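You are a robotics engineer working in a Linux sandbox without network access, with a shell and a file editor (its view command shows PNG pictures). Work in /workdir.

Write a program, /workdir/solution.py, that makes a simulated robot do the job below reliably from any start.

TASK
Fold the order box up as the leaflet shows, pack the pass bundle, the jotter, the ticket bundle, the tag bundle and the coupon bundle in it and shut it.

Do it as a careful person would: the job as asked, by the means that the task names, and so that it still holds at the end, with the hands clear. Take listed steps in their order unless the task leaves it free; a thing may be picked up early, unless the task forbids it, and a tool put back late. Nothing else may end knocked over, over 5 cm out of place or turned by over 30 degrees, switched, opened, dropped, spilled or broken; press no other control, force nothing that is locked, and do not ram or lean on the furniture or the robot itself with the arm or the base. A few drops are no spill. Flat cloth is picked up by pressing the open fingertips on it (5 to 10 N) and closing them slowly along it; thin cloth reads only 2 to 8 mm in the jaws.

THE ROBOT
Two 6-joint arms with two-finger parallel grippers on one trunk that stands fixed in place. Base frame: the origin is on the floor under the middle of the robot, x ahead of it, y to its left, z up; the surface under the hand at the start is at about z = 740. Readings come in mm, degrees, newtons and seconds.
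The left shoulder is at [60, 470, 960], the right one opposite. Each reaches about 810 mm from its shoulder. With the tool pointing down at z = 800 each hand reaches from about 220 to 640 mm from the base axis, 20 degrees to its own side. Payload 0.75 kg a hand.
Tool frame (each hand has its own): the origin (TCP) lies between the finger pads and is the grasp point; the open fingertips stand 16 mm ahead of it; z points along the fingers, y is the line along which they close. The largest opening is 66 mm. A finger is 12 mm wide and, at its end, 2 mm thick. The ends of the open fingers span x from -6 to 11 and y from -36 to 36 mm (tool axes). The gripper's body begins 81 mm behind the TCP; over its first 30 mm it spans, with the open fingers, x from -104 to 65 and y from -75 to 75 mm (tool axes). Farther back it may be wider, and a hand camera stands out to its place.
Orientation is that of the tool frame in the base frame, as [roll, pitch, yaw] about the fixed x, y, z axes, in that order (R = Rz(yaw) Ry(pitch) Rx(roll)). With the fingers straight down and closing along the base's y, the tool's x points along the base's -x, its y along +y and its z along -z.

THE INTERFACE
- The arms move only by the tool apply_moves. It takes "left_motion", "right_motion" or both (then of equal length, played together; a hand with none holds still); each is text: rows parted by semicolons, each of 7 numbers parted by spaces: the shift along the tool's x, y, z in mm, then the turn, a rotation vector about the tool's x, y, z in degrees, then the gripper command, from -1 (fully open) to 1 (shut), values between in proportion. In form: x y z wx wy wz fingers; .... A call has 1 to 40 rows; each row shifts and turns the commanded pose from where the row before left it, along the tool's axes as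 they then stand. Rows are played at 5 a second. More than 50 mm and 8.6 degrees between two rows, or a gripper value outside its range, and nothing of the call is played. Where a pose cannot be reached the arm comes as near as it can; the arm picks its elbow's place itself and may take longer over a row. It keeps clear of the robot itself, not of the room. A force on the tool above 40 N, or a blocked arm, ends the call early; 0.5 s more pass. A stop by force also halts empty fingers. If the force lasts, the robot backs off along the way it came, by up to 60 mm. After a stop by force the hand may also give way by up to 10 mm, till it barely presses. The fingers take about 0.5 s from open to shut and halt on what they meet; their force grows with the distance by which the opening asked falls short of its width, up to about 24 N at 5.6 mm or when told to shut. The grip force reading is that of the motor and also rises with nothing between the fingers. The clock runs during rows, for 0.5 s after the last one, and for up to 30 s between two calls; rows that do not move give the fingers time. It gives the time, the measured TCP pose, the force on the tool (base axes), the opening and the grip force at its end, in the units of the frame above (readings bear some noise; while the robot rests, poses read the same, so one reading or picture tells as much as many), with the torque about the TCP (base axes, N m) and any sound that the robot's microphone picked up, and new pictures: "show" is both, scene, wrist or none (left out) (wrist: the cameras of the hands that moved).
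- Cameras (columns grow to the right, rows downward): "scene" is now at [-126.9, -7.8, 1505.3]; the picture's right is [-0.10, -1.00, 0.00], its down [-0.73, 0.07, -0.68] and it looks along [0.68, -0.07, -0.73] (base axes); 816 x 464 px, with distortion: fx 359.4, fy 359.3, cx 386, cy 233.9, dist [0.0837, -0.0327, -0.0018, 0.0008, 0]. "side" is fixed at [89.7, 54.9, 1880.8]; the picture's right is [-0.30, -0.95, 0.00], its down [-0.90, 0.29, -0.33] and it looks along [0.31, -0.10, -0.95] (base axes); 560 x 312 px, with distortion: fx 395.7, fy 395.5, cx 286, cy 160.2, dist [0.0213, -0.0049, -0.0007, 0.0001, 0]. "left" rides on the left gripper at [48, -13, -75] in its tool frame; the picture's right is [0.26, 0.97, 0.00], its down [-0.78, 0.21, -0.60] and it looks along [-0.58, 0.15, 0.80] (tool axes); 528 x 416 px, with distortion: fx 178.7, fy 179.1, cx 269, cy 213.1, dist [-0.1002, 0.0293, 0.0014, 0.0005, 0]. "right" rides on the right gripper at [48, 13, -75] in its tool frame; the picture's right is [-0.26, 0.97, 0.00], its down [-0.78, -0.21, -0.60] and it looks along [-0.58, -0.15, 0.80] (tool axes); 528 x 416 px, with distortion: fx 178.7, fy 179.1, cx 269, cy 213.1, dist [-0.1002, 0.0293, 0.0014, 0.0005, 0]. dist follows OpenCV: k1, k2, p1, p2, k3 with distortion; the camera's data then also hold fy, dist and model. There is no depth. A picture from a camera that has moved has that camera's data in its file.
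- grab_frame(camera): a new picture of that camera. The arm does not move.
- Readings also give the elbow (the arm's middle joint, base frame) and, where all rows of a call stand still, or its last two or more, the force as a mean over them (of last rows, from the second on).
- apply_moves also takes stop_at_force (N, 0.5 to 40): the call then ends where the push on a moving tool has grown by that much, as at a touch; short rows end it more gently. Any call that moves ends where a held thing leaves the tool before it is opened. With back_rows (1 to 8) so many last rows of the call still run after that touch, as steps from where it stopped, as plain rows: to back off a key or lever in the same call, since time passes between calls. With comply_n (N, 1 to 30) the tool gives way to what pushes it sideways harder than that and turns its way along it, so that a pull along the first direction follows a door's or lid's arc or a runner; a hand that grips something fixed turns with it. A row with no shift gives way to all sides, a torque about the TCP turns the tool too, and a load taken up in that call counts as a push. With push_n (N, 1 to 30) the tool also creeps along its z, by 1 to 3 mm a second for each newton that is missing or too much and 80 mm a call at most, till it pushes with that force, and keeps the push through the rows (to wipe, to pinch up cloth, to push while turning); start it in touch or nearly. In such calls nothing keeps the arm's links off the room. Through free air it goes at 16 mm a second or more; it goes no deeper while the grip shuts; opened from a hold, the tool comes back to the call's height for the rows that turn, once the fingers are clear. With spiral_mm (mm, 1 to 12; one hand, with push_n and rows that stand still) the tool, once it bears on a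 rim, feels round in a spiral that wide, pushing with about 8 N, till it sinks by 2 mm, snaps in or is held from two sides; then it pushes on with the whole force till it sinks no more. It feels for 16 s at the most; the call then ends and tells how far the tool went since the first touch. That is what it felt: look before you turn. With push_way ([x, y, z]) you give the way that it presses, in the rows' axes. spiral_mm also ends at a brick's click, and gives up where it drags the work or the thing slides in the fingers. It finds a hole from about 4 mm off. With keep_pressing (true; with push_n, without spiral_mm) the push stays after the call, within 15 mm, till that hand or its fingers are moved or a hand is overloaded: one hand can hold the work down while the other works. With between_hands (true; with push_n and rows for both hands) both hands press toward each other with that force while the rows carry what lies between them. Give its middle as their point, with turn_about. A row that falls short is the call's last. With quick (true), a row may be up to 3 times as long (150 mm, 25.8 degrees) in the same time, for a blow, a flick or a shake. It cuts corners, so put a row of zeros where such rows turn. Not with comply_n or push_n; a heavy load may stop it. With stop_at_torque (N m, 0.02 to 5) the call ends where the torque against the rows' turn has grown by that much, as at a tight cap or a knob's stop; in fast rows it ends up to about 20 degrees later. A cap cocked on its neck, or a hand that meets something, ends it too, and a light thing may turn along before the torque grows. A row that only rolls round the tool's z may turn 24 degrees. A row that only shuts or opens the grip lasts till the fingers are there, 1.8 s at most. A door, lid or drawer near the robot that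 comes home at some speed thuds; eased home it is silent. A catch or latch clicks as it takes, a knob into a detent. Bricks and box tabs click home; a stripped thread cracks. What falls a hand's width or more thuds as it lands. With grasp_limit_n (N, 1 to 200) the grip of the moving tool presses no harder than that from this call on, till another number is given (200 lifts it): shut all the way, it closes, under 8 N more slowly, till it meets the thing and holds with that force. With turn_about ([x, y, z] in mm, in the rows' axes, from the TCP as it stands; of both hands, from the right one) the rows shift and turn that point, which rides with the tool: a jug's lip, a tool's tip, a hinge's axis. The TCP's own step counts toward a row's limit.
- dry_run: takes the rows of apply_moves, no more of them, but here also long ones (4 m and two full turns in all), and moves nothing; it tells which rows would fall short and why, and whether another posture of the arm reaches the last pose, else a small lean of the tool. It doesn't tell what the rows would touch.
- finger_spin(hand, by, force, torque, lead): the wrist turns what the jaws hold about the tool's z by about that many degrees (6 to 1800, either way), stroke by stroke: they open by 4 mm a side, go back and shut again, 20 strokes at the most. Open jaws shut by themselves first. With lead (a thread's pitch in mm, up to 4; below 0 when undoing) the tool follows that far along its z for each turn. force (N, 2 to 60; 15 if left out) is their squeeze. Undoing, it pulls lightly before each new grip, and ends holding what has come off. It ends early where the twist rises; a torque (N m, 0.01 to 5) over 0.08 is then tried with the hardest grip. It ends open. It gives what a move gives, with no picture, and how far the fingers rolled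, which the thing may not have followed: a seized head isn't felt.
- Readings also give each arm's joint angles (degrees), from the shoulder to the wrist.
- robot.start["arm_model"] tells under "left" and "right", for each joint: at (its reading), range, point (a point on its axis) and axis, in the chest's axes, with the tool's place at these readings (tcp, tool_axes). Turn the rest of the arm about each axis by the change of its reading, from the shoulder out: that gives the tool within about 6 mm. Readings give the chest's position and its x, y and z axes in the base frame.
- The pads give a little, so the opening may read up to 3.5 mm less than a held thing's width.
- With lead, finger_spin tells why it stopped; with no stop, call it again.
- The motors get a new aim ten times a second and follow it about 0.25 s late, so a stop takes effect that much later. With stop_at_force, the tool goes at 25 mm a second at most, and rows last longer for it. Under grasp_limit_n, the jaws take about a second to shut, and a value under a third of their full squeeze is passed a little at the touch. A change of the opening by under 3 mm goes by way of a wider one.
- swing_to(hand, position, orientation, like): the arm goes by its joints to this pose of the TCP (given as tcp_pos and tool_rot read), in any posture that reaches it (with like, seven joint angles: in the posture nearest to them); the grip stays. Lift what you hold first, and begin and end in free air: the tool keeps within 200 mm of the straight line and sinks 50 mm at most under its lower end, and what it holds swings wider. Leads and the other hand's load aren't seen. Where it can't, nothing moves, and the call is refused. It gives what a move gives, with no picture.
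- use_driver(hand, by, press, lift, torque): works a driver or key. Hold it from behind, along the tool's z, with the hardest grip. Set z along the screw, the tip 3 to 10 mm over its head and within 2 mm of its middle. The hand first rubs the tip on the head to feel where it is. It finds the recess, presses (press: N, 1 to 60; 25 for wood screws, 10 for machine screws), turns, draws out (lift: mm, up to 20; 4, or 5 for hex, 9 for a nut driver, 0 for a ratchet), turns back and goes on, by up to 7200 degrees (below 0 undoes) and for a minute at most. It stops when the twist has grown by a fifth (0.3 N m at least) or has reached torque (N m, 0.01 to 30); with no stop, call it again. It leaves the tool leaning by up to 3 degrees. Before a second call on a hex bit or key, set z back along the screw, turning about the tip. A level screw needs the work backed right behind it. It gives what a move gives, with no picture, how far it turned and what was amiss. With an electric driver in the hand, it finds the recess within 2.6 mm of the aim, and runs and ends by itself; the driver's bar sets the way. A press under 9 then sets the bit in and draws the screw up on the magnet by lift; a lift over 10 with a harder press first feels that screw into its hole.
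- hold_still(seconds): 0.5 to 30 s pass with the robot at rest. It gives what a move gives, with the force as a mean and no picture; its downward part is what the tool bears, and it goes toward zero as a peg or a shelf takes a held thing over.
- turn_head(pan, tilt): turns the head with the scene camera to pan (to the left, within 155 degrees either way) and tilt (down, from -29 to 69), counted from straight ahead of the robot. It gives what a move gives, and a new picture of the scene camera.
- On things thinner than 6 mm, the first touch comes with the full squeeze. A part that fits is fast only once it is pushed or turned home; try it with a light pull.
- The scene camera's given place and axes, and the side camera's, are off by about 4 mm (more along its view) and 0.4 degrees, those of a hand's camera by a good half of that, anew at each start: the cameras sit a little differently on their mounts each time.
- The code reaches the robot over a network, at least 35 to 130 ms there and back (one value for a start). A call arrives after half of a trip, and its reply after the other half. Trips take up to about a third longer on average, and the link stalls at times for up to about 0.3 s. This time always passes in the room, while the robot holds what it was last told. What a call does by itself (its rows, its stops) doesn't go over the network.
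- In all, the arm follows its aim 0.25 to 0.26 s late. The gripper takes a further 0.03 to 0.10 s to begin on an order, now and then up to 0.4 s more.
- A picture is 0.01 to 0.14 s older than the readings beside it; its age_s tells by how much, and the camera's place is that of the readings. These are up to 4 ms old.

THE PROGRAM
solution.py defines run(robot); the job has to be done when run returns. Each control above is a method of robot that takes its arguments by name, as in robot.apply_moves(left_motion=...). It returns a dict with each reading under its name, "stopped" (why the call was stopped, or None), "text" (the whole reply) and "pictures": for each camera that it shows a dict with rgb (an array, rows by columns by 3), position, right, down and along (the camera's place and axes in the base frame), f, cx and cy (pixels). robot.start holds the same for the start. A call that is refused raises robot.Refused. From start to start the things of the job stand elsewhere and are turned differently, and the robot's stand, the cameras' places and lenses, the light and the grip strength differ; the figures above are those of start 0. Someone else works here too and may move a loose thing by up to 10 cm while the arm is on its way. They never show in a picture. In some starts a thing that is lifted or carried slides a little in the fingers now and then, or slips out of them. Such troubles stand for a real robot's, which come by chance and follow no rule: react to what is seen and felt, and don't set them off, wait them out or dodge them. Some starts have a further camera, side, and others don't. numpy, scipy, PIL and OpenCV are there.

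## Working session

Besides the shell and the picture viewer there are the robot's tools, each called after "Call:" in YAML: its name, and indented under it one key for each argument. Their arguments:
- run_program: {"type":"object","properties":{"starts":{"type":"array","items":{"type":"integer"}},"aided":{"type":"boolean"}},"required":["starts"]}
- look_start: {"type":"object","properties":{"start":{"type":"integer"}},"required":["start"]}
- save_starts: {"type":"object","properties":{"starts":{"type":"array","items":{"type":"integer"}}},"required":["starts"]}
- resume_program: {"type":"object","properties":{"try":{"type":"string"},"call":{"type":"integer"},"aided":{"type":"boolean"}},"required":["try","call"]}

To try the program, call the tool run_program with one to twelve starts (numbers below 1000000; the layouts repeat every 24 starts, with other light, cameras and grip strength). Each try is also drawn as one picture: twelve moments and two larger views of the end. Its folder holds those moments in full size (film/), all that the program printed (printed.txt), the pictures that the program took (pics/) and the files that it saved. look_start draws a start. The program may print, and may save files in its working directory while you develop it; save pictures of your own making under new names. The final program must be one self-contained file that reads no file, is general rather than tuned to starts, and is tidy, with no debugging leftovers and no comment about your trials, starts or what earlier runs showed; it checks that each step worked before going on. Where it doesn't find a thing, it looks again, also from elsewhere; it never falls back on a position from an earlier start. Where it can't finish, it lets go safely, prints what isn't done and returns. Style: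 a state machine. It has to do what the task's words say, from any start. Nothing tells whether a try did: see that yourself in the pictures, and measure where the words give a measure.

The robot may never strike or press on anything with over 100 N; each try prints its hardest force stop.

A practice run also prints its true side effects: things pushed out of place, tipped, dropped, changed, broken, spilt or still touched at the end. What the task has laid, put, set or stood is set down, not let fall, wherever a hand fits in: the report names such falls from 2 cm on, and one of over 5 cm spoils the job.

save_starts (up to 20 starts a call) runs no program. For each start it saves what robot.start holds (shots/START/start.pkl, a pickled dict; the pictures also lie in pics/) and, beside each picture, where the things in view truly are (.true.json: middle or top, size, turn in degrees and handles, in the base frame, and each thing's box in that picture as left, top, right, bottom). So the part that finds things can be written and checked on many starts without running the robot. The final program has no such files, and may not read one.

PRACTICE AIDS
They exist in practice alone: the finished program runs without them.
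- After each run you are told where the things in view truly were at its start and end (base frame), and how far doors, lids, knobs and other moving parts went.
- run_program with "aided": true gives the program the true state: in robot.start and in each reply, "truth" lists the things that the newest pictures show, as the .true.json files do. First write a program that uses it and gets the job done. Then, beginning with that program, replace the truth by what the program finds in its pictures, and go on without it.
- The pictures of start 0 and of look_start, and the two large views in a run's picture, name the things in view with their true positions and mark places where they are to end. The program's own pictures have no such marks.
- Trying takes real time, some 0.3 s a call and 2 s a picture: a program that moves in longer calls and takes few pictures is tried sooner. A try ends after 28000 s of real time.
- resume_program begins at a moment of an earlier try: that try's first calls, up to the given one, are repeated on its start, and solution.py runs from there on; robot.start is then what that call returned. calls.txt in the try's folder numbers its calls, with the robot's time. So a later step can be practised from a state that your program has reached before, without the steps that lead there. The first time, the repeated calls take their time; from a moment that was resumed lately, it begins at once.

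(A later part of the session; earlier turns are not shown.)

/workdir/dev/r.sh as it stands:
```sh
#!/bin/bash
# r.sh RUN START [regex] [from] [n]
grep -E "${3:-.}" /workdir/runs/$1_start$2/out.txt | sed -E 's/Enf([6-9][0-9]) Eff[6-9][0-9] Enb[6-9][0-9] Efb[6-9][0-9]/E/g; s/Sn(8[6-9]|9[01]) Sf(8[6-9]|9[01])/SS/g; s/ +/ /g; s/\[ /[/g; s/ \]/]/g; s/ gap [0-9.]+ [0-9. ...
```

Call:
run_program:
  starts: [110,106,112,113,114,115,116,117]
  aided: true

```text
start 110: the program ran to its end; ended at 1094 s after 582 calls; force stops 0; side effects: none; picture: runs/105_start110/film.png
truly, at the start (base frame, mm): order box middle [349.0, 162.0, 741.0], turned -174.0 degrees; pass bundle middle [260.0, 431.0, 748.0], turned 115.0 degrees; order box inside top [349.0, 160.0, 743.0], turned -174.0 degrees; jotter middle [567.0, 387.0, 748.0], turned 113.0 degrees; ticket bundle middle [351.0, -279.0, 748.0], turned 145.0 degrees; tag bundle middle [445.0, -409.0, 748.0], turned 76.0 degrees; coupon bundle middle [625.0, -249.0, 748.0], turned 113.0 degrees; order box front wall middle [336.0, 278.0, 741.0], turned to -0.0 degrees (shut 90.0, open 0.0); order box wall top middle [333.0, 307.0, 741.0], turned to -0.0 degrees (shut 90.0, open 0.0); order box left side middle [471.0, 175.0, 741.0], turned to 0.0 degrees (shut 90.0, open 0.0); order box left front ear middle [458.0, 292.0, 741.0], turned to -0.0 degrees (shut 90.0, open 0.0); order box inner wall middle [330.0, 335.0, 741.0], turned to -0.0 degrees (shut 90.0, open 0.0); order box lid middle [374.0, -66.0, 741.0], turned to 0.0 degrees (shut 90.0, open 0.0); order box right side middle [228.0, 148.0, 741.0], turned to 0.0 degrees (shut 90.0, open 0.0); order box right lid wing middle [263.0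, -82.0, 741.0], turned to 0.0 degrees (shut 90.0, open 0.0); order box right front ear middle [215.0, 265.0, 741.0], turned to -0.0 degrees (shut 90.0, open 0.0)
truly, at the end (base frame, mm): order box middle [410.0, 9.0, 741.0], turned -174.0 degrees; pass bundle middle [447.0, 32.0, 751.0], turned 96.0 degrees; order box inside top [410.0, 7.0, 743.0], turned -174.0 degrees; jotter middle [448.0, 26.0, 767.0], turned -86.0 degrees; ticket bundle middle [366.0, 23.0, 751.0], turned 96.0 degrees; tag bundle middle [364.0, 31.0, 767.0], turned -82.0 degrees; coupon bundle middle [414.0, -48.0, 751.0], turned -175.0 degrees; order box wall top middle [400.0, 97.0, 792.0], turned to 94.5 degrees (shut 90.0, open 0.0); order box front wall middle [400.0, 100.0, 767.0], turned to 89.5 degrees (shut 90.0, open 0.0); order box right front ear middle [334.0, 89.0, 767.0], turned to 89.6 degrees (shut 90.0, open 0.0); order box inner wall middle [401.0, 93.0, 767.0], turned to 84.7 degrees (shut 90.0, open 0.0); order box right back ear middle [353.0, -87.0, 767.0], turned to 89.5 degrees (shut 90.0, open 0.0); order box lid flap middle [401.0, 89.0, 765.0], turned to 85.2 degrees (shut 90.0, open 0.0); order box left front ear middle [467.0, 104.0, 767.0], turned to 89.6 degrees (shut 90.0, open 0.0); order box back wall middle [421.0, -83.0, 767.0], turned to 87.7 degrees (shut 90.0, open 0.0)
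truly, parts that move: order box front wall turns from 90 (shut) to 0 (open) degrees: -0 at the start, -0.2 to 90.6 on the way, 89.5 at the end; order box wall top turns from 90 (shut) to 0 (open) degrees: -0 at the start, -0 to 122.5 on the way, 94.5 at the end; order box left side turns from 90 (shut) to 0 (open) degrees: 0 at the start, 0 to 158.9 on the way, 89.7 at the end; order box left front ear turns from 90 (shut) to 0 (open) degrees: -0 at the start, -71.6 to 144.4 on the way, 89.6 at the end; order box inner wall turns from 90 (shut) to 0 (open) degrees: -0 at the start, -0.1 to 108.3 on the way, 84.7 at the end; order box lid turns from 90 (shut) to 0 (open) degrees: 0 at the start, -0.2 to 94.5 on the way, 94.5 at the end; order box right side turns from 90 (shut) to 0 (open) degrees: 0 at the start, 0 to 153.9 on the way, 89.7 at the end; order box right lid wing turns from 90 (shut) to 0 (open) degrees: 0 at the start, 0 to 149.6 on the way, 88 at the end

start 106: the program ran to its end; ended at 673 s after 361 calls; force stops 0; side effects: none; picture: runs/105_start106/film.png
truly, at the start (base frame, mm): order box middle [430.0, 64.0, 741.0], turned 155.0 degrees; pass bundle middle [371.0, 379.0, 748.0], turned 158.0 degrees; order box inside top [429.0, 62.0, 743.0], turned 155.0 degrees; jotter middle [592.0, 468.0, 748.0], turned -93.0 degrees; ticket bundle middle [301.0, -394.0, 748.0], turned -92.0 degrees; tag bundle middle [417.0, -356.0, 748.0], turned 109.0 degrees; coupon bundle middle [580.0, -182.0, 748.0], turned 176.0 degrees; order box lid middle [334.0, -145.0, 741.0], turned to 0.0 degrees (shut 90.0, open 0.0); order box back wall middle [381.0, -43.0, 741.0], turned to -0.0 degrees (shut 90.0, open 0.0);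 order box right lid wing middle [231.0, -101.0, 741.0], turned to 0.0 degrees (shut 90.0, open 0.0); order box left lid wing middle [435.0, -194.0, 741.0], turned to 0.0 degrees (shut 90.0, open 0.0); order box right back ear middle [270.0, 8.0, 741.0], turned to 0.0 degrees (shut 90.0, open 0.0); order box lid flap middle [289.0, -242.0, 741.0], turned to 0.0 degrees (shut 90.0, open 0.0); order box left back ear middle [492.0, -93.0, 741.0], turned to 0.0 degrees (shut 90.0, open 0.0); order box right side middle [319.0, 115.0, 741.0], turned to 0.0 degrees (shut 90.0, open 0.0); order box right front ear middle [368.0, 221.0, 741.0], turned to -0.0 degrees (shut 90.0, open 0.0)
truly, at the end (base frame, mm): order box middle [395.0, 12.0, 741.0], turned 176.0 degrees; pass bundle middle [371.0, 379.0, 748.0], turned 158.0 degrees; order box inside top [395.0, 10.0, 743.0], turned 176.0 degrees; jotter middle [592.0, 468.0, 748.0], turned -93.0 degrees; ticket bundle middle [331.0, -430.0, 748.0], turned -171.0 degrees; tag bundle middle [449.0, -431.0, 748.0], turned -175.0 degrees; coupon bundle middle [550.0, -372.0, 748.0], turned -169.0 degrees; order box right lid wing middle [271.0, -178.0, 834.0], turned to 0.5 degrees (shut 90.0, open 0.0); order box lid flap middle [378.0, -261.0, 906.0], turned to 2.5 degrees (shut 90.0, open 0.0); order box lid middle [383.0, -183.0, 832.0], turned to 4.4 degrees (shut 90.0, open 0.0); order box right back ear middle [321.0, -75.0, 768.0], turned to 84.6 degrees (shut 90.0, open 0.0); order box back wall middle [388.0, -100.0, 757.0], turned to 38.4 degrees (shut 90.0, open 0.0); order box left lid wing middle [494.0, -193.0, 834.0], turned to 0.5 degrees (shut 90.0, open 0.0); order box right side middle [298.0, 18.0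, 767.0], turned to 88.8 degrees (shut 90.0, open 0.0); order box left back ear middle [458.0, -83.0, 767.0], turned to 85.4 degrees (shut 90.0, open 0.0); order box left side middle [492.0, 5.0, 767.0], turned to 89.2 degrees (shut 90.0, open 0.0)
truly, parts that move: order box lid turns from 90 (shut) to 0 (open) degrees: 0 at the start, -0.1 to 11.1 on the way, 4.4 at the end; order box back wall turns from 90 (shut) to 0 (open) degrees: -0 at the start, -0.3 to 38.4 on the way, 38.4 at the end; order box right lid wing turns from 90 (shut) to 0 (open) degrees: 0 at the start, 0 to 0.7 on the way, 0.5 at the end; order box left lid wing turns from 90 (shut) to 0 (open) degrees: 0 at the start, 0 to 0.5 on the way, 0.5 at the end; order box right back ear turns from 90 (shut) to 0 (open) degrees: 0 at the start, -53.1 to 136.8 on the way, 84.6 at the end; order box lid flap turns from 90 (shut) to 0 (open) degrees: 0 at the start, -19.3 to 41.9 on the way, 2.5 at the end; order box left back ear turns from 90 (shut) to 0 (open) degrees: 0 at the start, -27.9 to 146.3 on the way, 85.4 at the end; order box right side turns from 90 (shut) to 0 (open) degrees: 0 at the start, 0 to 153.4 on the way, 88.8 at the end
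Not done: turn in the near wing; turn in the far wing; turn in the lid's flap; pack the pass bundle; pack the jotter; pack the ticket bundle; pack the tag bundle; pack the coupon bundle; shut the lid | last trouble: a pose is out of the right hand's reach
The hands could not be taken clear: a pose is out of the right hand's reach
The hands could not be taken clear: a pose is out of the right hand's reach

start 112: the program ran to its end; ended at 700 s after 392 calls; force stops 0; side effects: none; picture: runs/105_start112/film.png
truly, at the start (base frame, mm): order box middle [355.0, -29.0, 741.0], turned 153.0 degrees; pass bundle middle [326.0, 323.0, 748.0], turned 171.0 degrees; order box inside top [354.0, -31.0, 743.0], turned 153.0 degrees; jotter middle [445.0, 409.0, 748.0], turned -120.0 degrees; ticket bundle middle [434.0, -422.0, 748.0], turned 75.0 degrees; tag bundle middle [537.0, -433.0, 748.0], turned 113.0 degrees; coupon bundle middle [525.0, -286.0, 748.0], turned -24.0 degrees; order box left back ear middle [411.0, -189.0, 741.0], turned to 0.0 degrees (shut 90.0, open 0.0); order box left lid wing middle [349.0, -287.0, 741.0], turned to 0.0 degrees (shut 90.0, open 0.0); order box right front ear middle [300.0, 131.0, 741.0], turned to -0.0 degrees (shut 90.0, open 0.0); order box back wall middle [302.0, -134.0, 741.0], turned to -0.0 degrees (shut 90.0, open 0.0); order box left side middle [464.0, -85.0, 741.0], turned to 0.0 degrees (shut 90.0, open 0.0); order box front wall middle [408.0, 75.0, 741.0], turned to -0.0 degrees (shut 90.0, open 0.0); order box wall top middle [421.0, 101.0, 741.0], turned to -0.0 degrees (shut 90.0, open 0.0); order box inner wall middle [434.0, 126.0, 741.0], turned to -0.0 degrees (shut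 90.0, open 0.0); order box lid middle [251.0, -233.0, 741.0], turned to -0.0 degrees (shut 90.0, open 0.0)
truly, at the end (base frame, mm): order box middle [387.0, 16.0, 741.0], turned 177.0 degrees; pass bundle middle [326.0, 323.0, 748.0], turned 171.0 degrees; order box inside top [387.0, 14.0, 743.0], turned 177.0 degrees; jotter middle [445.0, 409.0, 748.0], turned -120.0 degrees; ticket bundle middle [426.0, -431.0, 748.0], turned 7.0 degrees; tag bundle middle [537.0, -433.0, 748.0], turned 113.0 degrees; coupon bundle middle [307.0, -451.0, 748.0], turned 5.0 degrees; order box right lid wing middle [264.0, -176.0, 834.0], turned to 0.3 degrees (shut 90.0, open 0.0); order box lid flap middle [372.0, -258.0, 905.0], turned to 2.5 degrees (shut 90.0, open 0.0); order box lid middle [376.0, -180.0, 832.0], turned to 4.0 degrees (shut 90.0, open 0.0); order box right back ear middle [314.0, -71.0, 767.0], turned to 85.6 degrees (shut 90.0, open 0.0); order box back wall middle [381.0, -96.0, 757.0], turned to 38.5 degrees (shut 90.0, open 0.0); order box left lid wing middle [488.0, -188.0, 834.0], turned to 0.3 degrees (shut 90.0, open 0.0); order box wall top middle [392.0, 104.0, 792.0], turned to 93.2 degrees (shut 90.0, open 0.0); order box right side middle [290.0, 21.0, 767.0], turned to 89.6 degrees (shut 90.0, open 0.0); order box left back ear middle [450.0, -78.0, 767.0], turned to 85.8 degrees (shut 90.0, open 0.0)
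truly, parts that move: order box left back ear turns from 90 (shut) to 0 (open) degrees: 0 at the start, -27.8 to 146.9 on the way, 85.8 at the end; order box left lid wing turns from 90 (shut) to 0 (open) degrees: 0 at the start, 0 to 0.4 on the way, 0.3 at the end; order box right front ear turns from 90 (shut) to 0 (open) degrees: -0 at the start, -63.7 to 147.9 on the way, 89.6 at the end; order box back wall turns from 90 (shut) to 0 (open) degrees: -0 at the start, -0.3 to 90.5 on the way, 38.5 at the end; order box left side turns from 90 (shut) to 0 (open) degrees: 0 at the start, 0 to 147.7 on the way, 89.7 at the end; order box front wall turns from 90 (shut) to 0 (open) degrees: -0 at the start, -0.2 to 90.5 on the way, 89.5 at the end; order box wall top turns from 90 (shut) to 0 (open) degrees: -0 at the start, -0 to 123.9 on the way, 93.2 at the end; order box inner wall turns from 90 (shut) to 0 (open) degrees: -0 at the start, -2.3 to 108.3 on the way, 86 at the end
Not done: turn in the near wing; turn in the far wing; turn in the lid's flap; pack the pass bundle; pack the jotter; pack the ticket bundle; pack the tag bundle; pack the coupon bundle; shut the lid | last trouble: a pose is out of the right hand's reach
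The hands could not be taken clear: a pose is out of the right hand's reach
The hands could not be taken clear: a pose is out of the right hand's reach

start 113: the program ran to its end; ended at 1072 s after 564 calls; force stops 1, the hardest at 52 N; side effects: none; picture: runs/105_start113/film.png
truly, at the start (base frame, mm): order box middle [353.0, -62.0, 741.0], turned -167.0 degrees; pass bundle middle [361.0, 237.0, 748.0], turned -36.0 degrees; order box inside top [354.0, -64.0, 743.0], turned -167.0 degrees; jotter middle [580.0, 319.0, 748.0], turned 22.0 degrees; ticket bundle middle [255.0, -612.0, 748.0], turned -95.0 degrees; tag bundle middle [329.0, -493.0, 748.0], turned -162.0 degrees; coupon bundle middle [516.0, -464.0, 748.0], turned 170.0 degrees; order box lid flap middle [426.0, -391.0, 741.0], turned to 0.0 degrees (shut 90.0, open 0.0); order box right lid wing middle [295.0, -314.0, 741.0], turned to 0.0 degrees (shut 90.0, open 0.0); order box lid middle [403.0, -286.0, 741.0], turned to 0.0 degrees (shut 90.0, open 0.0); order box front wall middle [328.0, 52.0, 741.0], turned to -0.0 degrees (shut 90.0, open 0.0); order box wall top middle [322.0, 80.0, 741.0], turned to -0.0 degrees (shut 90.0, open 0.0); order box inner wall middle [316.0, 108.0, 741.0], turned to -0.0 degrees (shut 90.0, open 0.0); order box left front ear middle [447.0, 79.0, 741.0], turned to -0.0 degrees (shut 90.0, open 0.0); order box right front ear middle [209.0, 26.0, 741.0], turned to -0.0 degrees (shut 90.0, open 0.0); order box left lid wing middle [513.0, -265.0, 741.0], turned to 0.0 degrees (shut 90.0, open 0.0)
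truly, at the end (base frame, mm): order box middle [412.0, 18.0, 741.0], turned -173.0 degrees; order box inside top [412.0, 17.0, 743.0], turned -173.0 degrees; jotter middle [449.0, 42.0, 767.0], turned -83.0 degrees; ticket bundle middle [370.0, 30.0, 751.0], turned -83.0 degrees; tag bundle middle [368.0, 32.0, 767.0], turned 96.0 degrees; coupon bundle middle [418.0, -42.0, 751.0], turned 7.0 degrees; small scale tare button middle [414.0, 765.0, 889.0], slid to -0.0 (shut 0.0, open 2.0); order box wall top middle [401.0, 106.0, 792.0], turned to 94.9 degrees (shut 90.0, open 0.0); order box front wall middle [400.0, 109.0, 767.0], turned to 89.5 degrees (shut 90.0, open 0.0); order box right front ear middle [334.0, 97.0, 767.0], turned to 89.6 degrees (shut 90.0, open 0.0); order box inner wall middle [401.0, 102.0, 767.0], turned to 84.3 degrees (shut 90.0, open 0.0); order box right back ear middle [356.0, -78.0, 767.0], turned to 89.5 degrees (shut 90.0, open 0.0); order box lid flap middle [402.0, 98.0, 765.0], turned to 85.2 degrees (shut 90.0, open 0.0); order box back wall middle [424.0, -74.0, 767.0], turned to 87.6 degrees (shut 90.0, open 0.0); small scale middle [500.0, 820.0, 879.0], turned -90.0 degrees
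truly, parts that move: order box lid flap turns from 90 (shut) to 0 (open) degrees: 0 at the start, -37.3 to 102 on the way, 85.2 at the end; order box right lid wing turns from 90 (shut) to 0 (open) degrees: 0 at the start, 0 to 150.7 on the way, 88 at the end; order box lid turns from 90 (shut) to 0 (open) degrees: 0 at the start, -0.1 to 94.5 on the way, 94.5 at the end; order box front wall turns from 90 (shut) to 0 (open) degrees: -0 at the start, -0.5 to 90.6 on the way, 89.5 at the end; order box wall top turns from 90 (shut) to 0 (open) degrees: -0 at the start, -0 to 123.6 on the way, 94.9 at the end; order box inner wall turns from 90 (shut) to 0 (open) degrees: -0 at the start, -1 to 108.4 on the way, 84.3 at the end; order box left front ear turns from 90 (shut) to 0 (open) degrees: -0 at the start, -72.7 to 142.7 on the way, 89.6 at the end; order box right front ear turns from 90 (shut) to 0 (open) degrees: -0 at the start, -42.4 to 145.7 on the way, 89.6 at the end

start 114: the program ran to its end; ended at 1053 s after 589 calls; force stops 1, the hardest at 40 N; side effects: none; picture: runs/105_start114/film.png
truly, at the start (base frame, mm): order box middle [388.0, -62.0, 741.0], turned 159.0 degrees; pass bundle middle [320.0, 213.0, 748.0], turned 28.0 degrees; order box inside top [388.0, -64.0, 743.0], turned 159.0 degrees; jotter middle [519.0, 336.0, 748.0], turned 141.0 degrees; ticket bundle middle [305.0, -466.0, 748.0], turned 177.0 degrees; tag bundle middle [509.0, -497.0, 748.0], turned -84.0 degrees; coupon bundle middle [673.0, -378.0, 748.0], turned -111.0 degrees; order box left lid wing middle [409.0, -319.0, 741.0], turned to 0.0 degrees (shut 90.0, open 0.0); order box right side middle [274.0, -18.0, 741.0], turned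 to 0.0 degrees (shut 90.0, open 0.0); order box front wall middle [430.0, 47.0, 741.0], turned to -0.0 degrees (shut 90.0, open 0.0); order box right front ear middle [317.0, 92.0, 741.0], turned to -0.0 degrees (shut 90.0, open 0.0); order box left back ear middle [460.0, -215.0, 741.0], turned to 0.0 degrees (shut 90.0, open 0.0); order box wall top middle [441.0, 74.0, 741.0], turned to -0.0 degrees (shut 90.0, open 0.0); order box inner wall middle [451.0, 101.0, 741.0], turned to -0.0 degrees (shut 90.0, open 0.0); order box lid middle [305.0, -276.0, 741.0], turned to 0.0 degrees (shut 90.0, open 0.0); order box back wall middle [346.0, -171.0, 741.0], turned to -0.0 degrees (shut 90.0, open 0.0)
truly, at the end (base frame, mm): order box middle [411.0, 1.0, 741.0], turned -174.0 degrees; pass bundle middle [449.0, 23.0, 751.0], turned -85.0 degrees; order box inside top [411.0, -1.0, 743.0], turned -174.0 degrees; jotter middle [448.0, 23.0, 767.0], turned 97.0 degrees; ticket bundle middle [366.0, 15.0, 751.0], turned 96.0 degrees; tag bundle middle [365.0, 21.0, 767.0], turned -84.0 degrees; order box wall top middle [402.0, 89.0, 792.0], turned to 94.8 degrees (shut 90.0, open 0.0); small scale tare button middle [414.0, 815.0, 889.0], slid to -0.0 (shut 0.0, open 2.0); order box right back ear middle [352.0, -94.0, 767.0], turned to 89.5 degrees (shut 90.0, open 0.0); order box front wall middle [402.0, 92.0, 767.0], turned to 89.5 degrees (shut 90.0, open 0.0); order box right front ear middle [335.0, 82.0, 767.0], turned to 89.6 degrees (shut 90.0, open 0.0); order box inner wall middle [402.0, 85.0, 767.0], turned to 84.3 degrees (shut 90.0, open 0.0); order box back wall middle [420.0, -91.0, 767.0], turned to 87.6 degrees (shut 90.0, open 0.0); order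 box lid flap middle [403.0, 81.0, 765.0], turned to 85.2 degrees (shut 90.0, open 0.0); order box left front ear middle [469.0, 96.0, 767.0], turned to 89.6 degrees (shut 90.0, open 0.0)
truly, parts that move: order box left lid wing turns from 90 (shut) to 0 (open) degrees: 0 at the start, 0 to 150.3 on the way, 88.4 at the end; order box right side turns from 90 (shut) to 0 (open) degrees: 0 at the start, 0 to 153.6 on the way, 89.8 at the end; order box front wall turns from 90 (shut) to 0 (open) degrees: -0 at the start, -0.2 to 90.6 on the way, 89.5 at the end; order box right front ear turns from 90 (shut) to 0 (open) degrees: -0 at the start, -54.8 to 147.1 on the way, 89.6 at the end; order box left back ear turns from 90 (shut) to 0 (open) degrees: 0 at the start, -22.9 to 145.9 on the way, 85.5 at the end; order box wall top turns from 90 (shut) to 0 (open) degrees: -0 at the start, -0 to 122.2 on the way, 94.8 at the end; order box inner wall turns from 90 (shut) to 0 (open) degrees: -0 at the start, -0.5 to 102.2 on the way, 84.3 at the end; order box lid turns from 90 (shut) to 0 (open) degrees: 0 at the start, -0.1 to 94.5 on the way, 94.5 at the end

start 115: the program ran to its end; ended at 942 s after 498 calls; force stops 0; side effects: none; picture: runs/105_start115/film.png
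truly, at the start (base frame, mm): order box middle [332.0, -69.0, 741.0], turned -165.0 degrees; pass bundle middle [293.0, 215.0, 748.0], turned -59.0 degrees; order box inside top [333.0, -70.0, 743.0], turned -165.0 degrees; jotter middle [452.0, 295.0, 748.0], turned -46.0 degrees; ticket bundle middle [253.0, -507.0, 748.0], turned -122.0 degrees; tag bundle middle [392.0, -508.0, 748.0], turned 20.0 degrees; coupon bundle middle [636.0, -550.0, 748.0], turned -2.0 degrees; order box front wall middle [301.0, 45.0, 741.0], turned to -0.0 degrees (shut 90.0, open 0.0); order box wall top middle [294.0, 72.0, 741.0], turned to -0.0 degrees (shut 90.0, open 0.0); order box lid middle [393.0, -290.0, 741.0], turned to 0.0 degrees (shut 90.0, open 0.0); order box inner wall middle [286.0, 100.0, 741.0], turned to -0.0 degrees (shut 90.0, open 0.0); order box lid flap middle [421.0, -393.0, 741.0], turned to 0.0 degrees (shut 90.0, open 0.0); order box right front ear middle [184.0, 13.0, 741.0], turned to -0.0 degrees (shut 90.0, open 0.0); order box right lid wing middle [286.0, -322.0, 741.0], turned to 0.0 degrees (shut 90.0, open 0.0); order box right side middle [214.0, -101.0, 741.0], turned to 0.0 degrees (shut 90.0, open 0.0); order box left front ear middle [419.0, 77.0, 741.0], turned to -0.0 degrees (shut 90.0, open 0.0)
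truly, at the end (base frame, mm): order box middle [414.0, 10.0, 741.0], turned -173.0 degrees; pass bundle middle [451.0, 33.0, 751.0], turned -85.0 degrees; order box inside top [414.0, 9.0, 743.0], turned -173.0 degrees; jotter middle [451.0, 33.0, 767.0], turned -88.0 degrees; ticket bundle middle [369.0, 23.0, 751.0], turned -83.0 degrees; tag bundle middle [369.0, 24.0, 767.0], turned -84.0 degrees; coupon bundle middle [414.0, -51.0, 751.0], turned 5.0 degrees; order box wall top middle [404.0, 98.0, 792.0], turned to 94.9 degrees (shut 90.0, open 0.0); order box front wall middle [403.0, 102.0, 767.0], turned to 89.5 degrees (shut 90.0, open 0.0); order box right front ear middle [337.0, 91.0, 767.0], turned to 89.6 degrees (shut 90.0, open 0.0); order box inner wall middle [404.0, 95.0, 767.0], turned to 84.3 degrees (shut 90.0, open 0.0); order box lid flap middle [405.0, 90.0, 765.0], turned to 85.2 degrees (shut 90.0, open 0.0); order box right back ear middle [356.0, -85.0, 767.0], turned to 89.5 degrees (shut 90.0, open 0.0); order box left front ear middle [470.0, 106.0, 767.0], turned to 89.6 degrees (shut 90.0, open 0.0); small scale middle [450.0, 820.0, 879.0], turned -90.0 degrees; order box back wall middle [424.0, -82.0, 767.0], turned to 87.6 degrees (shut 90.0, open 0.0)
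truly, parts that move: order box front wall turns from 90 (shut) to 0 (open) degrees: -0 at the start, -0.2 to 90.6 on the way, 89.5 at the end; order box wall top turns from 90 (shut) to 0 (open) degrees: -0 at the start, -0 to 121.1 on the way, 94.9 at the end; order box lid turns from 90 (shut) to 0 (open) degrees: 0 at the start, -0.1 to 94.5 on the way, 94.5 at the end; order box inner wall turns from 90 (shut) to 0 (open) degrees: -0 at the start, -0.6 to 109.3 on the way, 84.3 at the end; order box lid flap turns from 90 (shut) to 0 (open) degrees: 0 at the start, -36.3 to 98.7 on the way, 85.2 at the end; order box right front ear turns from 90 (shut) to 0 (open) degrees: -0 at the start, -62.4 to 144.7 on the way, 89.6 at the end; order box right lid wing turns from 90 (shut) to 0 (open) degrees: 0 at the start, 0 to 150.2 on the way, 88 at the end; order box right side turns from 90 (shut) to 0 (open) degrees: 0 at the start, 0 to 156.1 on the way, 89.8 at the end

start 116: the program ran to its end; ended at 1019 s after 529 calls; force stops 0; side effects: none; picture: runs/105_start116/film.png
truly, at the start (base frame, mm): order box middle [342.0, 149.0, 741.0], turned 158.0 degrees; pass bundle middle [288.0, 468.0, 748.0], turned 158.0 degrees; order box inside top [341.0, 148.0, 743.0], turned 158.0 degrees; jotter middle [584.0, 410.0, 748.0], turned -98.0 degrees; ticket bundle middle [308.0, -329.0, 748.0], turned 16.0 degrees; tag bundle middle [559.0, -83.0, 748.0], turned -5.0 degrees; coupon bundle middle [606.0, -295.0, 748.0], turned -148.0 degrees; order box left lid wing middle [357.0, -108.0, 741.0], turned to 0.0 degrees (shut 90.0, open 0.0); order box left back ear middle [410.0, -5.0, 741.0], turned to 0.0 degrees (shut 90.0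, open 0.0); order box lid middle [255.0, -63.0, 741.0], turned to -0.0 degrees (shut 90.0, open 0.0); order box back wall middle [297.0, 41.0, 741.0], turned to -0.0 degrees (shut 90.0, open 0.0); order box lid flap middle [214.0, -162.0, 741.0], turned to 0.0 degrees (shut 90.0, open 0.0); order box wall top middle [398.0, 284.0, 741.0], turned to -0.0 degrees (shut 90.0, open 0.0); order box inner wall middle [408.0, 311.0, 741.0], turned to -0.0 degrees (shut 90.0, open 0.0); order box front wall middle [387.0, 258.0, 741.0], turned to -0.0 degrees (shut 90.0, open 0.0); order box left side middle [455.0, 103.0, 741.0], turned to 0.0 degrees (shut 90.0, open 0.0)
truly, at the end (base frame, mm): order box middle [408.0, 6.0, 741.0], turned -175.0 degrees; pass bundle middle [446.0, 27.0, 751.0], turned 95.0 degrees; order box inside top [408.0, 5.0, 743.0], turned -175.0 degrees; jotter middle [446.0, 28.0, 767.0], turned 96.0 degrees; ticket bundle middle [363.0, 21.0, 751.0], turned -85.0 degrees; tag bundle middle [362.0, 23.0, 767.0], turned -85.0 degrees; coupon bundle middle [409.0, -56.0, 751.0], turned -174.0 degrees; order box wall top middle [400.0, 94.0, 792.0], turned to 94.8 degrees (shut 90.0, open 0.0); order box front wall middle [400.0, 98.0, 767.0], turned to 89.5 degrees (shut 90.0, open 0.0); order box right front ear middle [333.0, 88.0, 767.0], turned to 89.6 degrees (shut 90.0, open 0.0); order box inner wall middle [400.0, 91.0, 767.0], turned to 84.3 degrees (shut 90.0, open 0.0); order box right back ear middle [349.0, -88.0, 767.0], turned to 89.5 degrees (shut 90.0, open 0.0); order box lid flap middle [401.0, 86.0, 765.0], turned to 85.2 degrees (shut 90.0, open 0.0); order box left front ear middle [467.0, 101.0, 767.0], turned to 89.6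 degrees (shut 90.0, open 0.0); order box back wall middle [417.0, -86.0, 767.0], turned to 87.6 degrees (shut 90.0, open 0.0)
truly, parts that move: order box left lid wing turns from 90 (shut) to 0 (open) degrees: 0 at the start, 0 to 149.4 on the way, 88 at the end; order box left back ear turns from 90 (shut) to 0 (open) degrees: 0 at the start, -27.8 to 146.2 on the way, 85.5 at the end; order box lid turns from 90 (shut) to 0 (open) degrees: -0 at the start, -0.1 to 94.5 on the way, 94.5 at the end; order box back wall turns from 90 (shut) to 0 (open) degrees: -0 at the start, -0.2 to 90.5 on the way, 87.6 at the end; order box lid flap turns from 90 (shut) to 0 (open) degrees: 0 at the start, -35 to 98.9 on the way, 85.2 at the end; order box wall top turns from 90 (shut) to 0 (open) degrees: -0 at the start, -0 to 114.9 on the way, 94.8 at the end; order box inner wall turns from 90 (shut) to 0 (open) degrees: -0 at the start, -0.2 to 109.3 on the way, 84.3 at the end; order box front wall turns from 90 (shut) to 0 (open) degrees: -0 at the start, -0.2 to 90.6 on the way, 89.5 at the end

start 117: the program ran to its end; ended at 1029 s after 536 calls; force stops 0; side effects: none; picture: runs/105_start117/film.png
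truly, at the start (base frame, mm): order box middle [432.0, 58.0, 741.0], turned 152.0 degrees; pass bundle middle [314.0, 324.0, 748.0], turned 22.0 degrees; order box inside top [431.0, 56.0, 743.0], turned 152.0 degrees; jotter middle [450.0, 337.0, 748.0], turned -138.0 degrees; ticket bundle middle [358.0, -450.0, 748.0], turned 172.0 degrees; tag bundle middle [282.0, -345.0, 748.0], turned -140.0 degrees; coupon bundle middle [652.0, -446.0, 748.0], turned -26.0 degrees; order box right side middle [324.0, 116.0, 741.0], turned to 0.0 degrees (shut 90.0, open 0.0); order box right front ear middle [380.0, 219.0, 741.0], turned to -0.0 degrees (shut 90.0, open 0.0); order box right back ear middle [269.0, 13.0, 741.0], turned to 0.0 degrees (shut 90.0, open 0.0); order box front wall middle [488.0, 161.0, 741.0], turned to -0.0 degrees (shut 90.0, open 0.0); order box back wall middle [376.0, -46.0, 741.0], turned to -0.0 degrees (shut 90.0, open 0.0); order box wall top middle [501.0, 186.0, 741.0], turned to -0.0 degrees (shut 90.0, open 0.0); order box lid middle [323.0, -144.0, 741.0], turned to 0.0 degrees (shut 90.0, open 0.0); order box inner wall middle [515.0, 211.0, 741.0], turned to -0.0 degrees (shut 90.0, open 0.0); order box lid flap middle [272.0, -239.0, 741.0], turned to 0.0 degrees (shut 90.0, open 0.0)
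truly, at the end (base frame, mm): order box middle [412.0, 12.0, 741.0], turned -174.0 degrees; pass bundle middle [450.0, 35.0, 751.0], turned -85.0 degrees; order box inside top [412.0, 10.0, 743.0], turned -174.0 degrees; jotter middle [452.0, 36.0, 767.0], turned 97.0 degrees; tag bundle middle [368.0, 29.0, 767.0], turned 96.0 degrees; coupon bundle middle [414.0, -49.0, 751.0], turned 6.0 degrees; order box wall top middle [403.0, 100.0, 792.0], turned to 94.1 degrees (shut 90.0, open 0.0); order box front wall middle [402.0, 104.0, 767.0], turned to 89.5 degrees (shut 90.0, open 0.0); order box right front ear middle [336.0, 93.0, 767.0], turned to 89.6 degrees (shut 90.0, open 0.0); order box inner wall middle [403.0, 96.0, 767.0], turned to 85.2 degrees (shut 90.0, open 0.0); order box lid flap middle [403.0, 92.0, 765.0], turned to 85.2 degrees (shut 90.0, open 0.0); order box right back ear middle [353.0, -83.0, 767.0], turned to 89.5 degrees (shut 90.0, open 0.0); order box left front ear middle [470.0, 107.0, 767.0], turned to 89.6 degrees (shut 90.0, open 0.0); order box back wall middle [422.0, -80.0, 767.0], turned to 87.7 degrees (shut 90.0, open 0.0)
truly, parts that move: order box right side turns from 90 (shut) to 0 (open) degrees: 0 at the start, 0 to 150.8 on the way, 89.7 at the end; order box right front ear turns from 90 (shut) to 0 (open) degrees: -0 at the start, -38.4 to 144.7 on the way, 89.6 at the end; order box right back ear turns from 90 (shut) to 0 (open) degrees: 0 at the start, -38.9 to 138.2 on the way, 89.5 at the end; order box front wall turns from 90 (shut) to 0 (open) degrees: -0 at the start, -0.2 to 90.6 on the way, 89.5 at the end; order box back wall turns from 90 (shut) to 0 (open) degrees: -0 at the start, -0.1 to 90.5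 on the way, 87.7 at the end; order box wall top turns from 90 (shut) to 0 (open) degrees: -0 at the start, -0 to 124.6 on the way, 94.1 at the end; order box lid turns from 90 (shut) to 0 (open) degrees: 0 at the start, -0.2 to 94.5 on the way, 94.5 at the end; order box inner wall turns from 90 (shut) to 0 (open) degrees: -0 at the start, -2.5 to 109.6 on the way, 85.2 at the end
```

```bash
cd /workdir && ls runs | tail -20 && cat dev/k.sh && dev/k.sh 105 106 "TROUBLE|choose|MARK|fit" 0 200 | tail -60
```

```text
093_start110
094_start106
095_start106
096_start106
097_start106
098_start106
099_start110
100_start110
101_start110
102_start110
103_start110
104_start110
105_start106
105_start110
105_start112
105_start113
105_start114
105_start115
105_start116
105_start117
#!/bin/bash
/workdir/dev/r.sh "$1" "$2" "${3:-.}" ${4:-1} ${5:-60} | grep -v "confirm\|choose" | sed -E 's/F(8[89]|9[01]) T[0-9]+ I[0-9]+//g; s/E(nf|ff|nb|fb)[0-9]+ ?//g; s/S[nf][0-9]+ ?//g; s/ SS//g; s/ E( |$)/ /g; s/ +/ /g'
 fit [99.6] [226] (424 65 -24.8) || (430 64 -25) 
 fit [95.2] [164] (424 65 -24.8) || (430 64 -25) 
 fit [93.2] [142] (425 64 -24.9) || (430 64 -25) 
 fit [91.3] [70] (424 63 -24.8) || (430 64 -25) 
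 fit [98.2] [106] (425 63 -24.9) || (430 64 -25) 
 fit [91.1] [125] (424 63 -24.8) || (430 64 -25) 
 fit [98.8] [168] (425 63 -24.8) || (430 64 -25) 
 fit [89.3] [91] (424 62 -24.8) || (430 64 -25) 
 fit [94.] [138] (425 63 -24.7) || (430 64 -25) 
 fit [95.3] [130] (426 63 -24.6) || (430 64 -25) 
 fit [97.5] [151] (426 63 -24.6) || (430 64 -25) 
== MARK cal call 38 t 55.9 (426 63 -24.6) || (430 64 -25) 
 fit [96.4] [496] (412 37 -5.5) || (416 38 -6) 
 fit [97.2] [497] (409 33 -0.9) || (413 34 -1) 
 fit [97.2] [495] (410 35 -0.9) || (414 35 -1) 
 fit [95.5 84.2 90.5] [546, 312, 454] (411 35 -0.4) Enf-27 Enb-26 || (416 35 -1) Enf-28 Enb-28
== MARK raise the near side wall call 127 t 212.0 (411 35 -0.4) Enf-27 Enb-26 || (416 35 -1) Enf-28 Enb-28
 fit [97.9] [574] (373 57 5.5) Enf-27 Enb-26 || (378 58 5) Enf-28 Enb-28
 fit [97.8] [567] (368 58 7.0) Enf-27 Enb-26 || (373 58 7) Enf-28 Enb-28
 fit [97.8 88. 87.9] [583, 403, 401] (364 58 8.4) Enf-27 Eff-14 Enb-26 Efb-13 || (370 59 8) Enf-28 Eff-12 Enb-28 Efb-28
== MARK raise the far side wall call 163 t 272.5 (364 58 8.4) Enf-27 Eff-14 Enb-26 Efb-13 || (370 59 8) Enf-28 Eff-12 Enb-28 Efb-28
 fit [97.1] [569] (396 7 1.8) Enf-27 Eff-14 Enb-26 Efb-13 || (401 8 2) Enf-28 Eff-12 Enb-28 Efb-28
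 fit [95.4] [546] (395 7 1.7) Eff-14 Enb-26 Efb-13 || (400 7 2) Eff-12 Enb-28 Efb-12
== MARK turn in ear 1 call 187 t 322.9 (395 7 1.7) Eff-14 Enb-26 Efb-13 || (400 7 2) Eff-12 Enb-28 Efb-12
 fit [93.2] [507] (394 5 1.6) Enb-26 Efb-13 || (400 5 1) Enb-28 Efb-12
== MARK turn in ear 2 call 201 t 357.3 (394 5 1.6) Enb-26 Efb-13 || (400 5 1) Enb-28 Efb-12
 fit [96.] [534] (392 6 3.1) Efb-13 || (397 7 3) Efb-12
== MARK turn in ear 3 call 215 t 395.9 (392 6 3.1) Efb-13 || (397 7 3) Efb-12
 fit [96.2] [543] (392 4 2.9) || (398 5 3) Efb-12
== MARK turn in ear 4 call 229 t 430.1 (392 4 2.9) || (398 5 3) Efb-12
 fit [95.8] [539] (394 1 2.5) T11 || (400 2 2) T6 I6 
 fit [86.8 87. 84.9 97.3] [421, 424, 339, 611] (395 1 2.6) T11 I71 || (400 2 2) T11 I70 
== MARK crease the front wall's top call 254 t 474.8 (395 1 2.6) T11 I71 || (400 2 2) T11 I70 
 fit [96.7 96.7] [608, 608] (394 0 2.6) F25 T7 I60 || (400 1 2) F26 T8 I56 
 fit [95.9 96.4 96.1 96.1 67.6] [702, 644, 641, 661, 21] (394 -6 1.3) || (399 -4 1) 
== MARK lock the front wall call 300 t 564.6 (394 -6 1.3) || (399 -4 1) 
 fit [95.9] [649] (388 8 -3.8) || (393 9 -4) 
 fit [94.7] [595] (390 10 -3.7) P15 || (395 11 -4) P16 
 fit [95.4 95.5 95.5 64. 83.6] [638, 641, 642, -60, 387] (390 11 -3.4) B39 L3 P3 || (395 12 -4) B90 L11 P2 
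== MARK raise the back wall call 340 t 642.4 (390 11 -3.4) B39 L3 P3 || (395 12 -4) B90 L11 P2 
 TROUBLE 341 work out of reach
 TROUBLE 343 recover a pose is out of the right hand's reach
 TROUBLE 345 recover a pose is out of the right hand's reach
 TROUBLE 347 recover a pose is out of the right hand's reach
 TROUBLE 349 recover a pose is out of the right hand's reach
 TROUBLE 351 recover a pose is out of the right hand's reach
 TROUBLE 353 recover a pose is out of the right hand's reach
 TROUBLE 355 recover a pose is out of the right hand's reach
 TROUBLE 357 recover a pose is out of the right hand's reach
```

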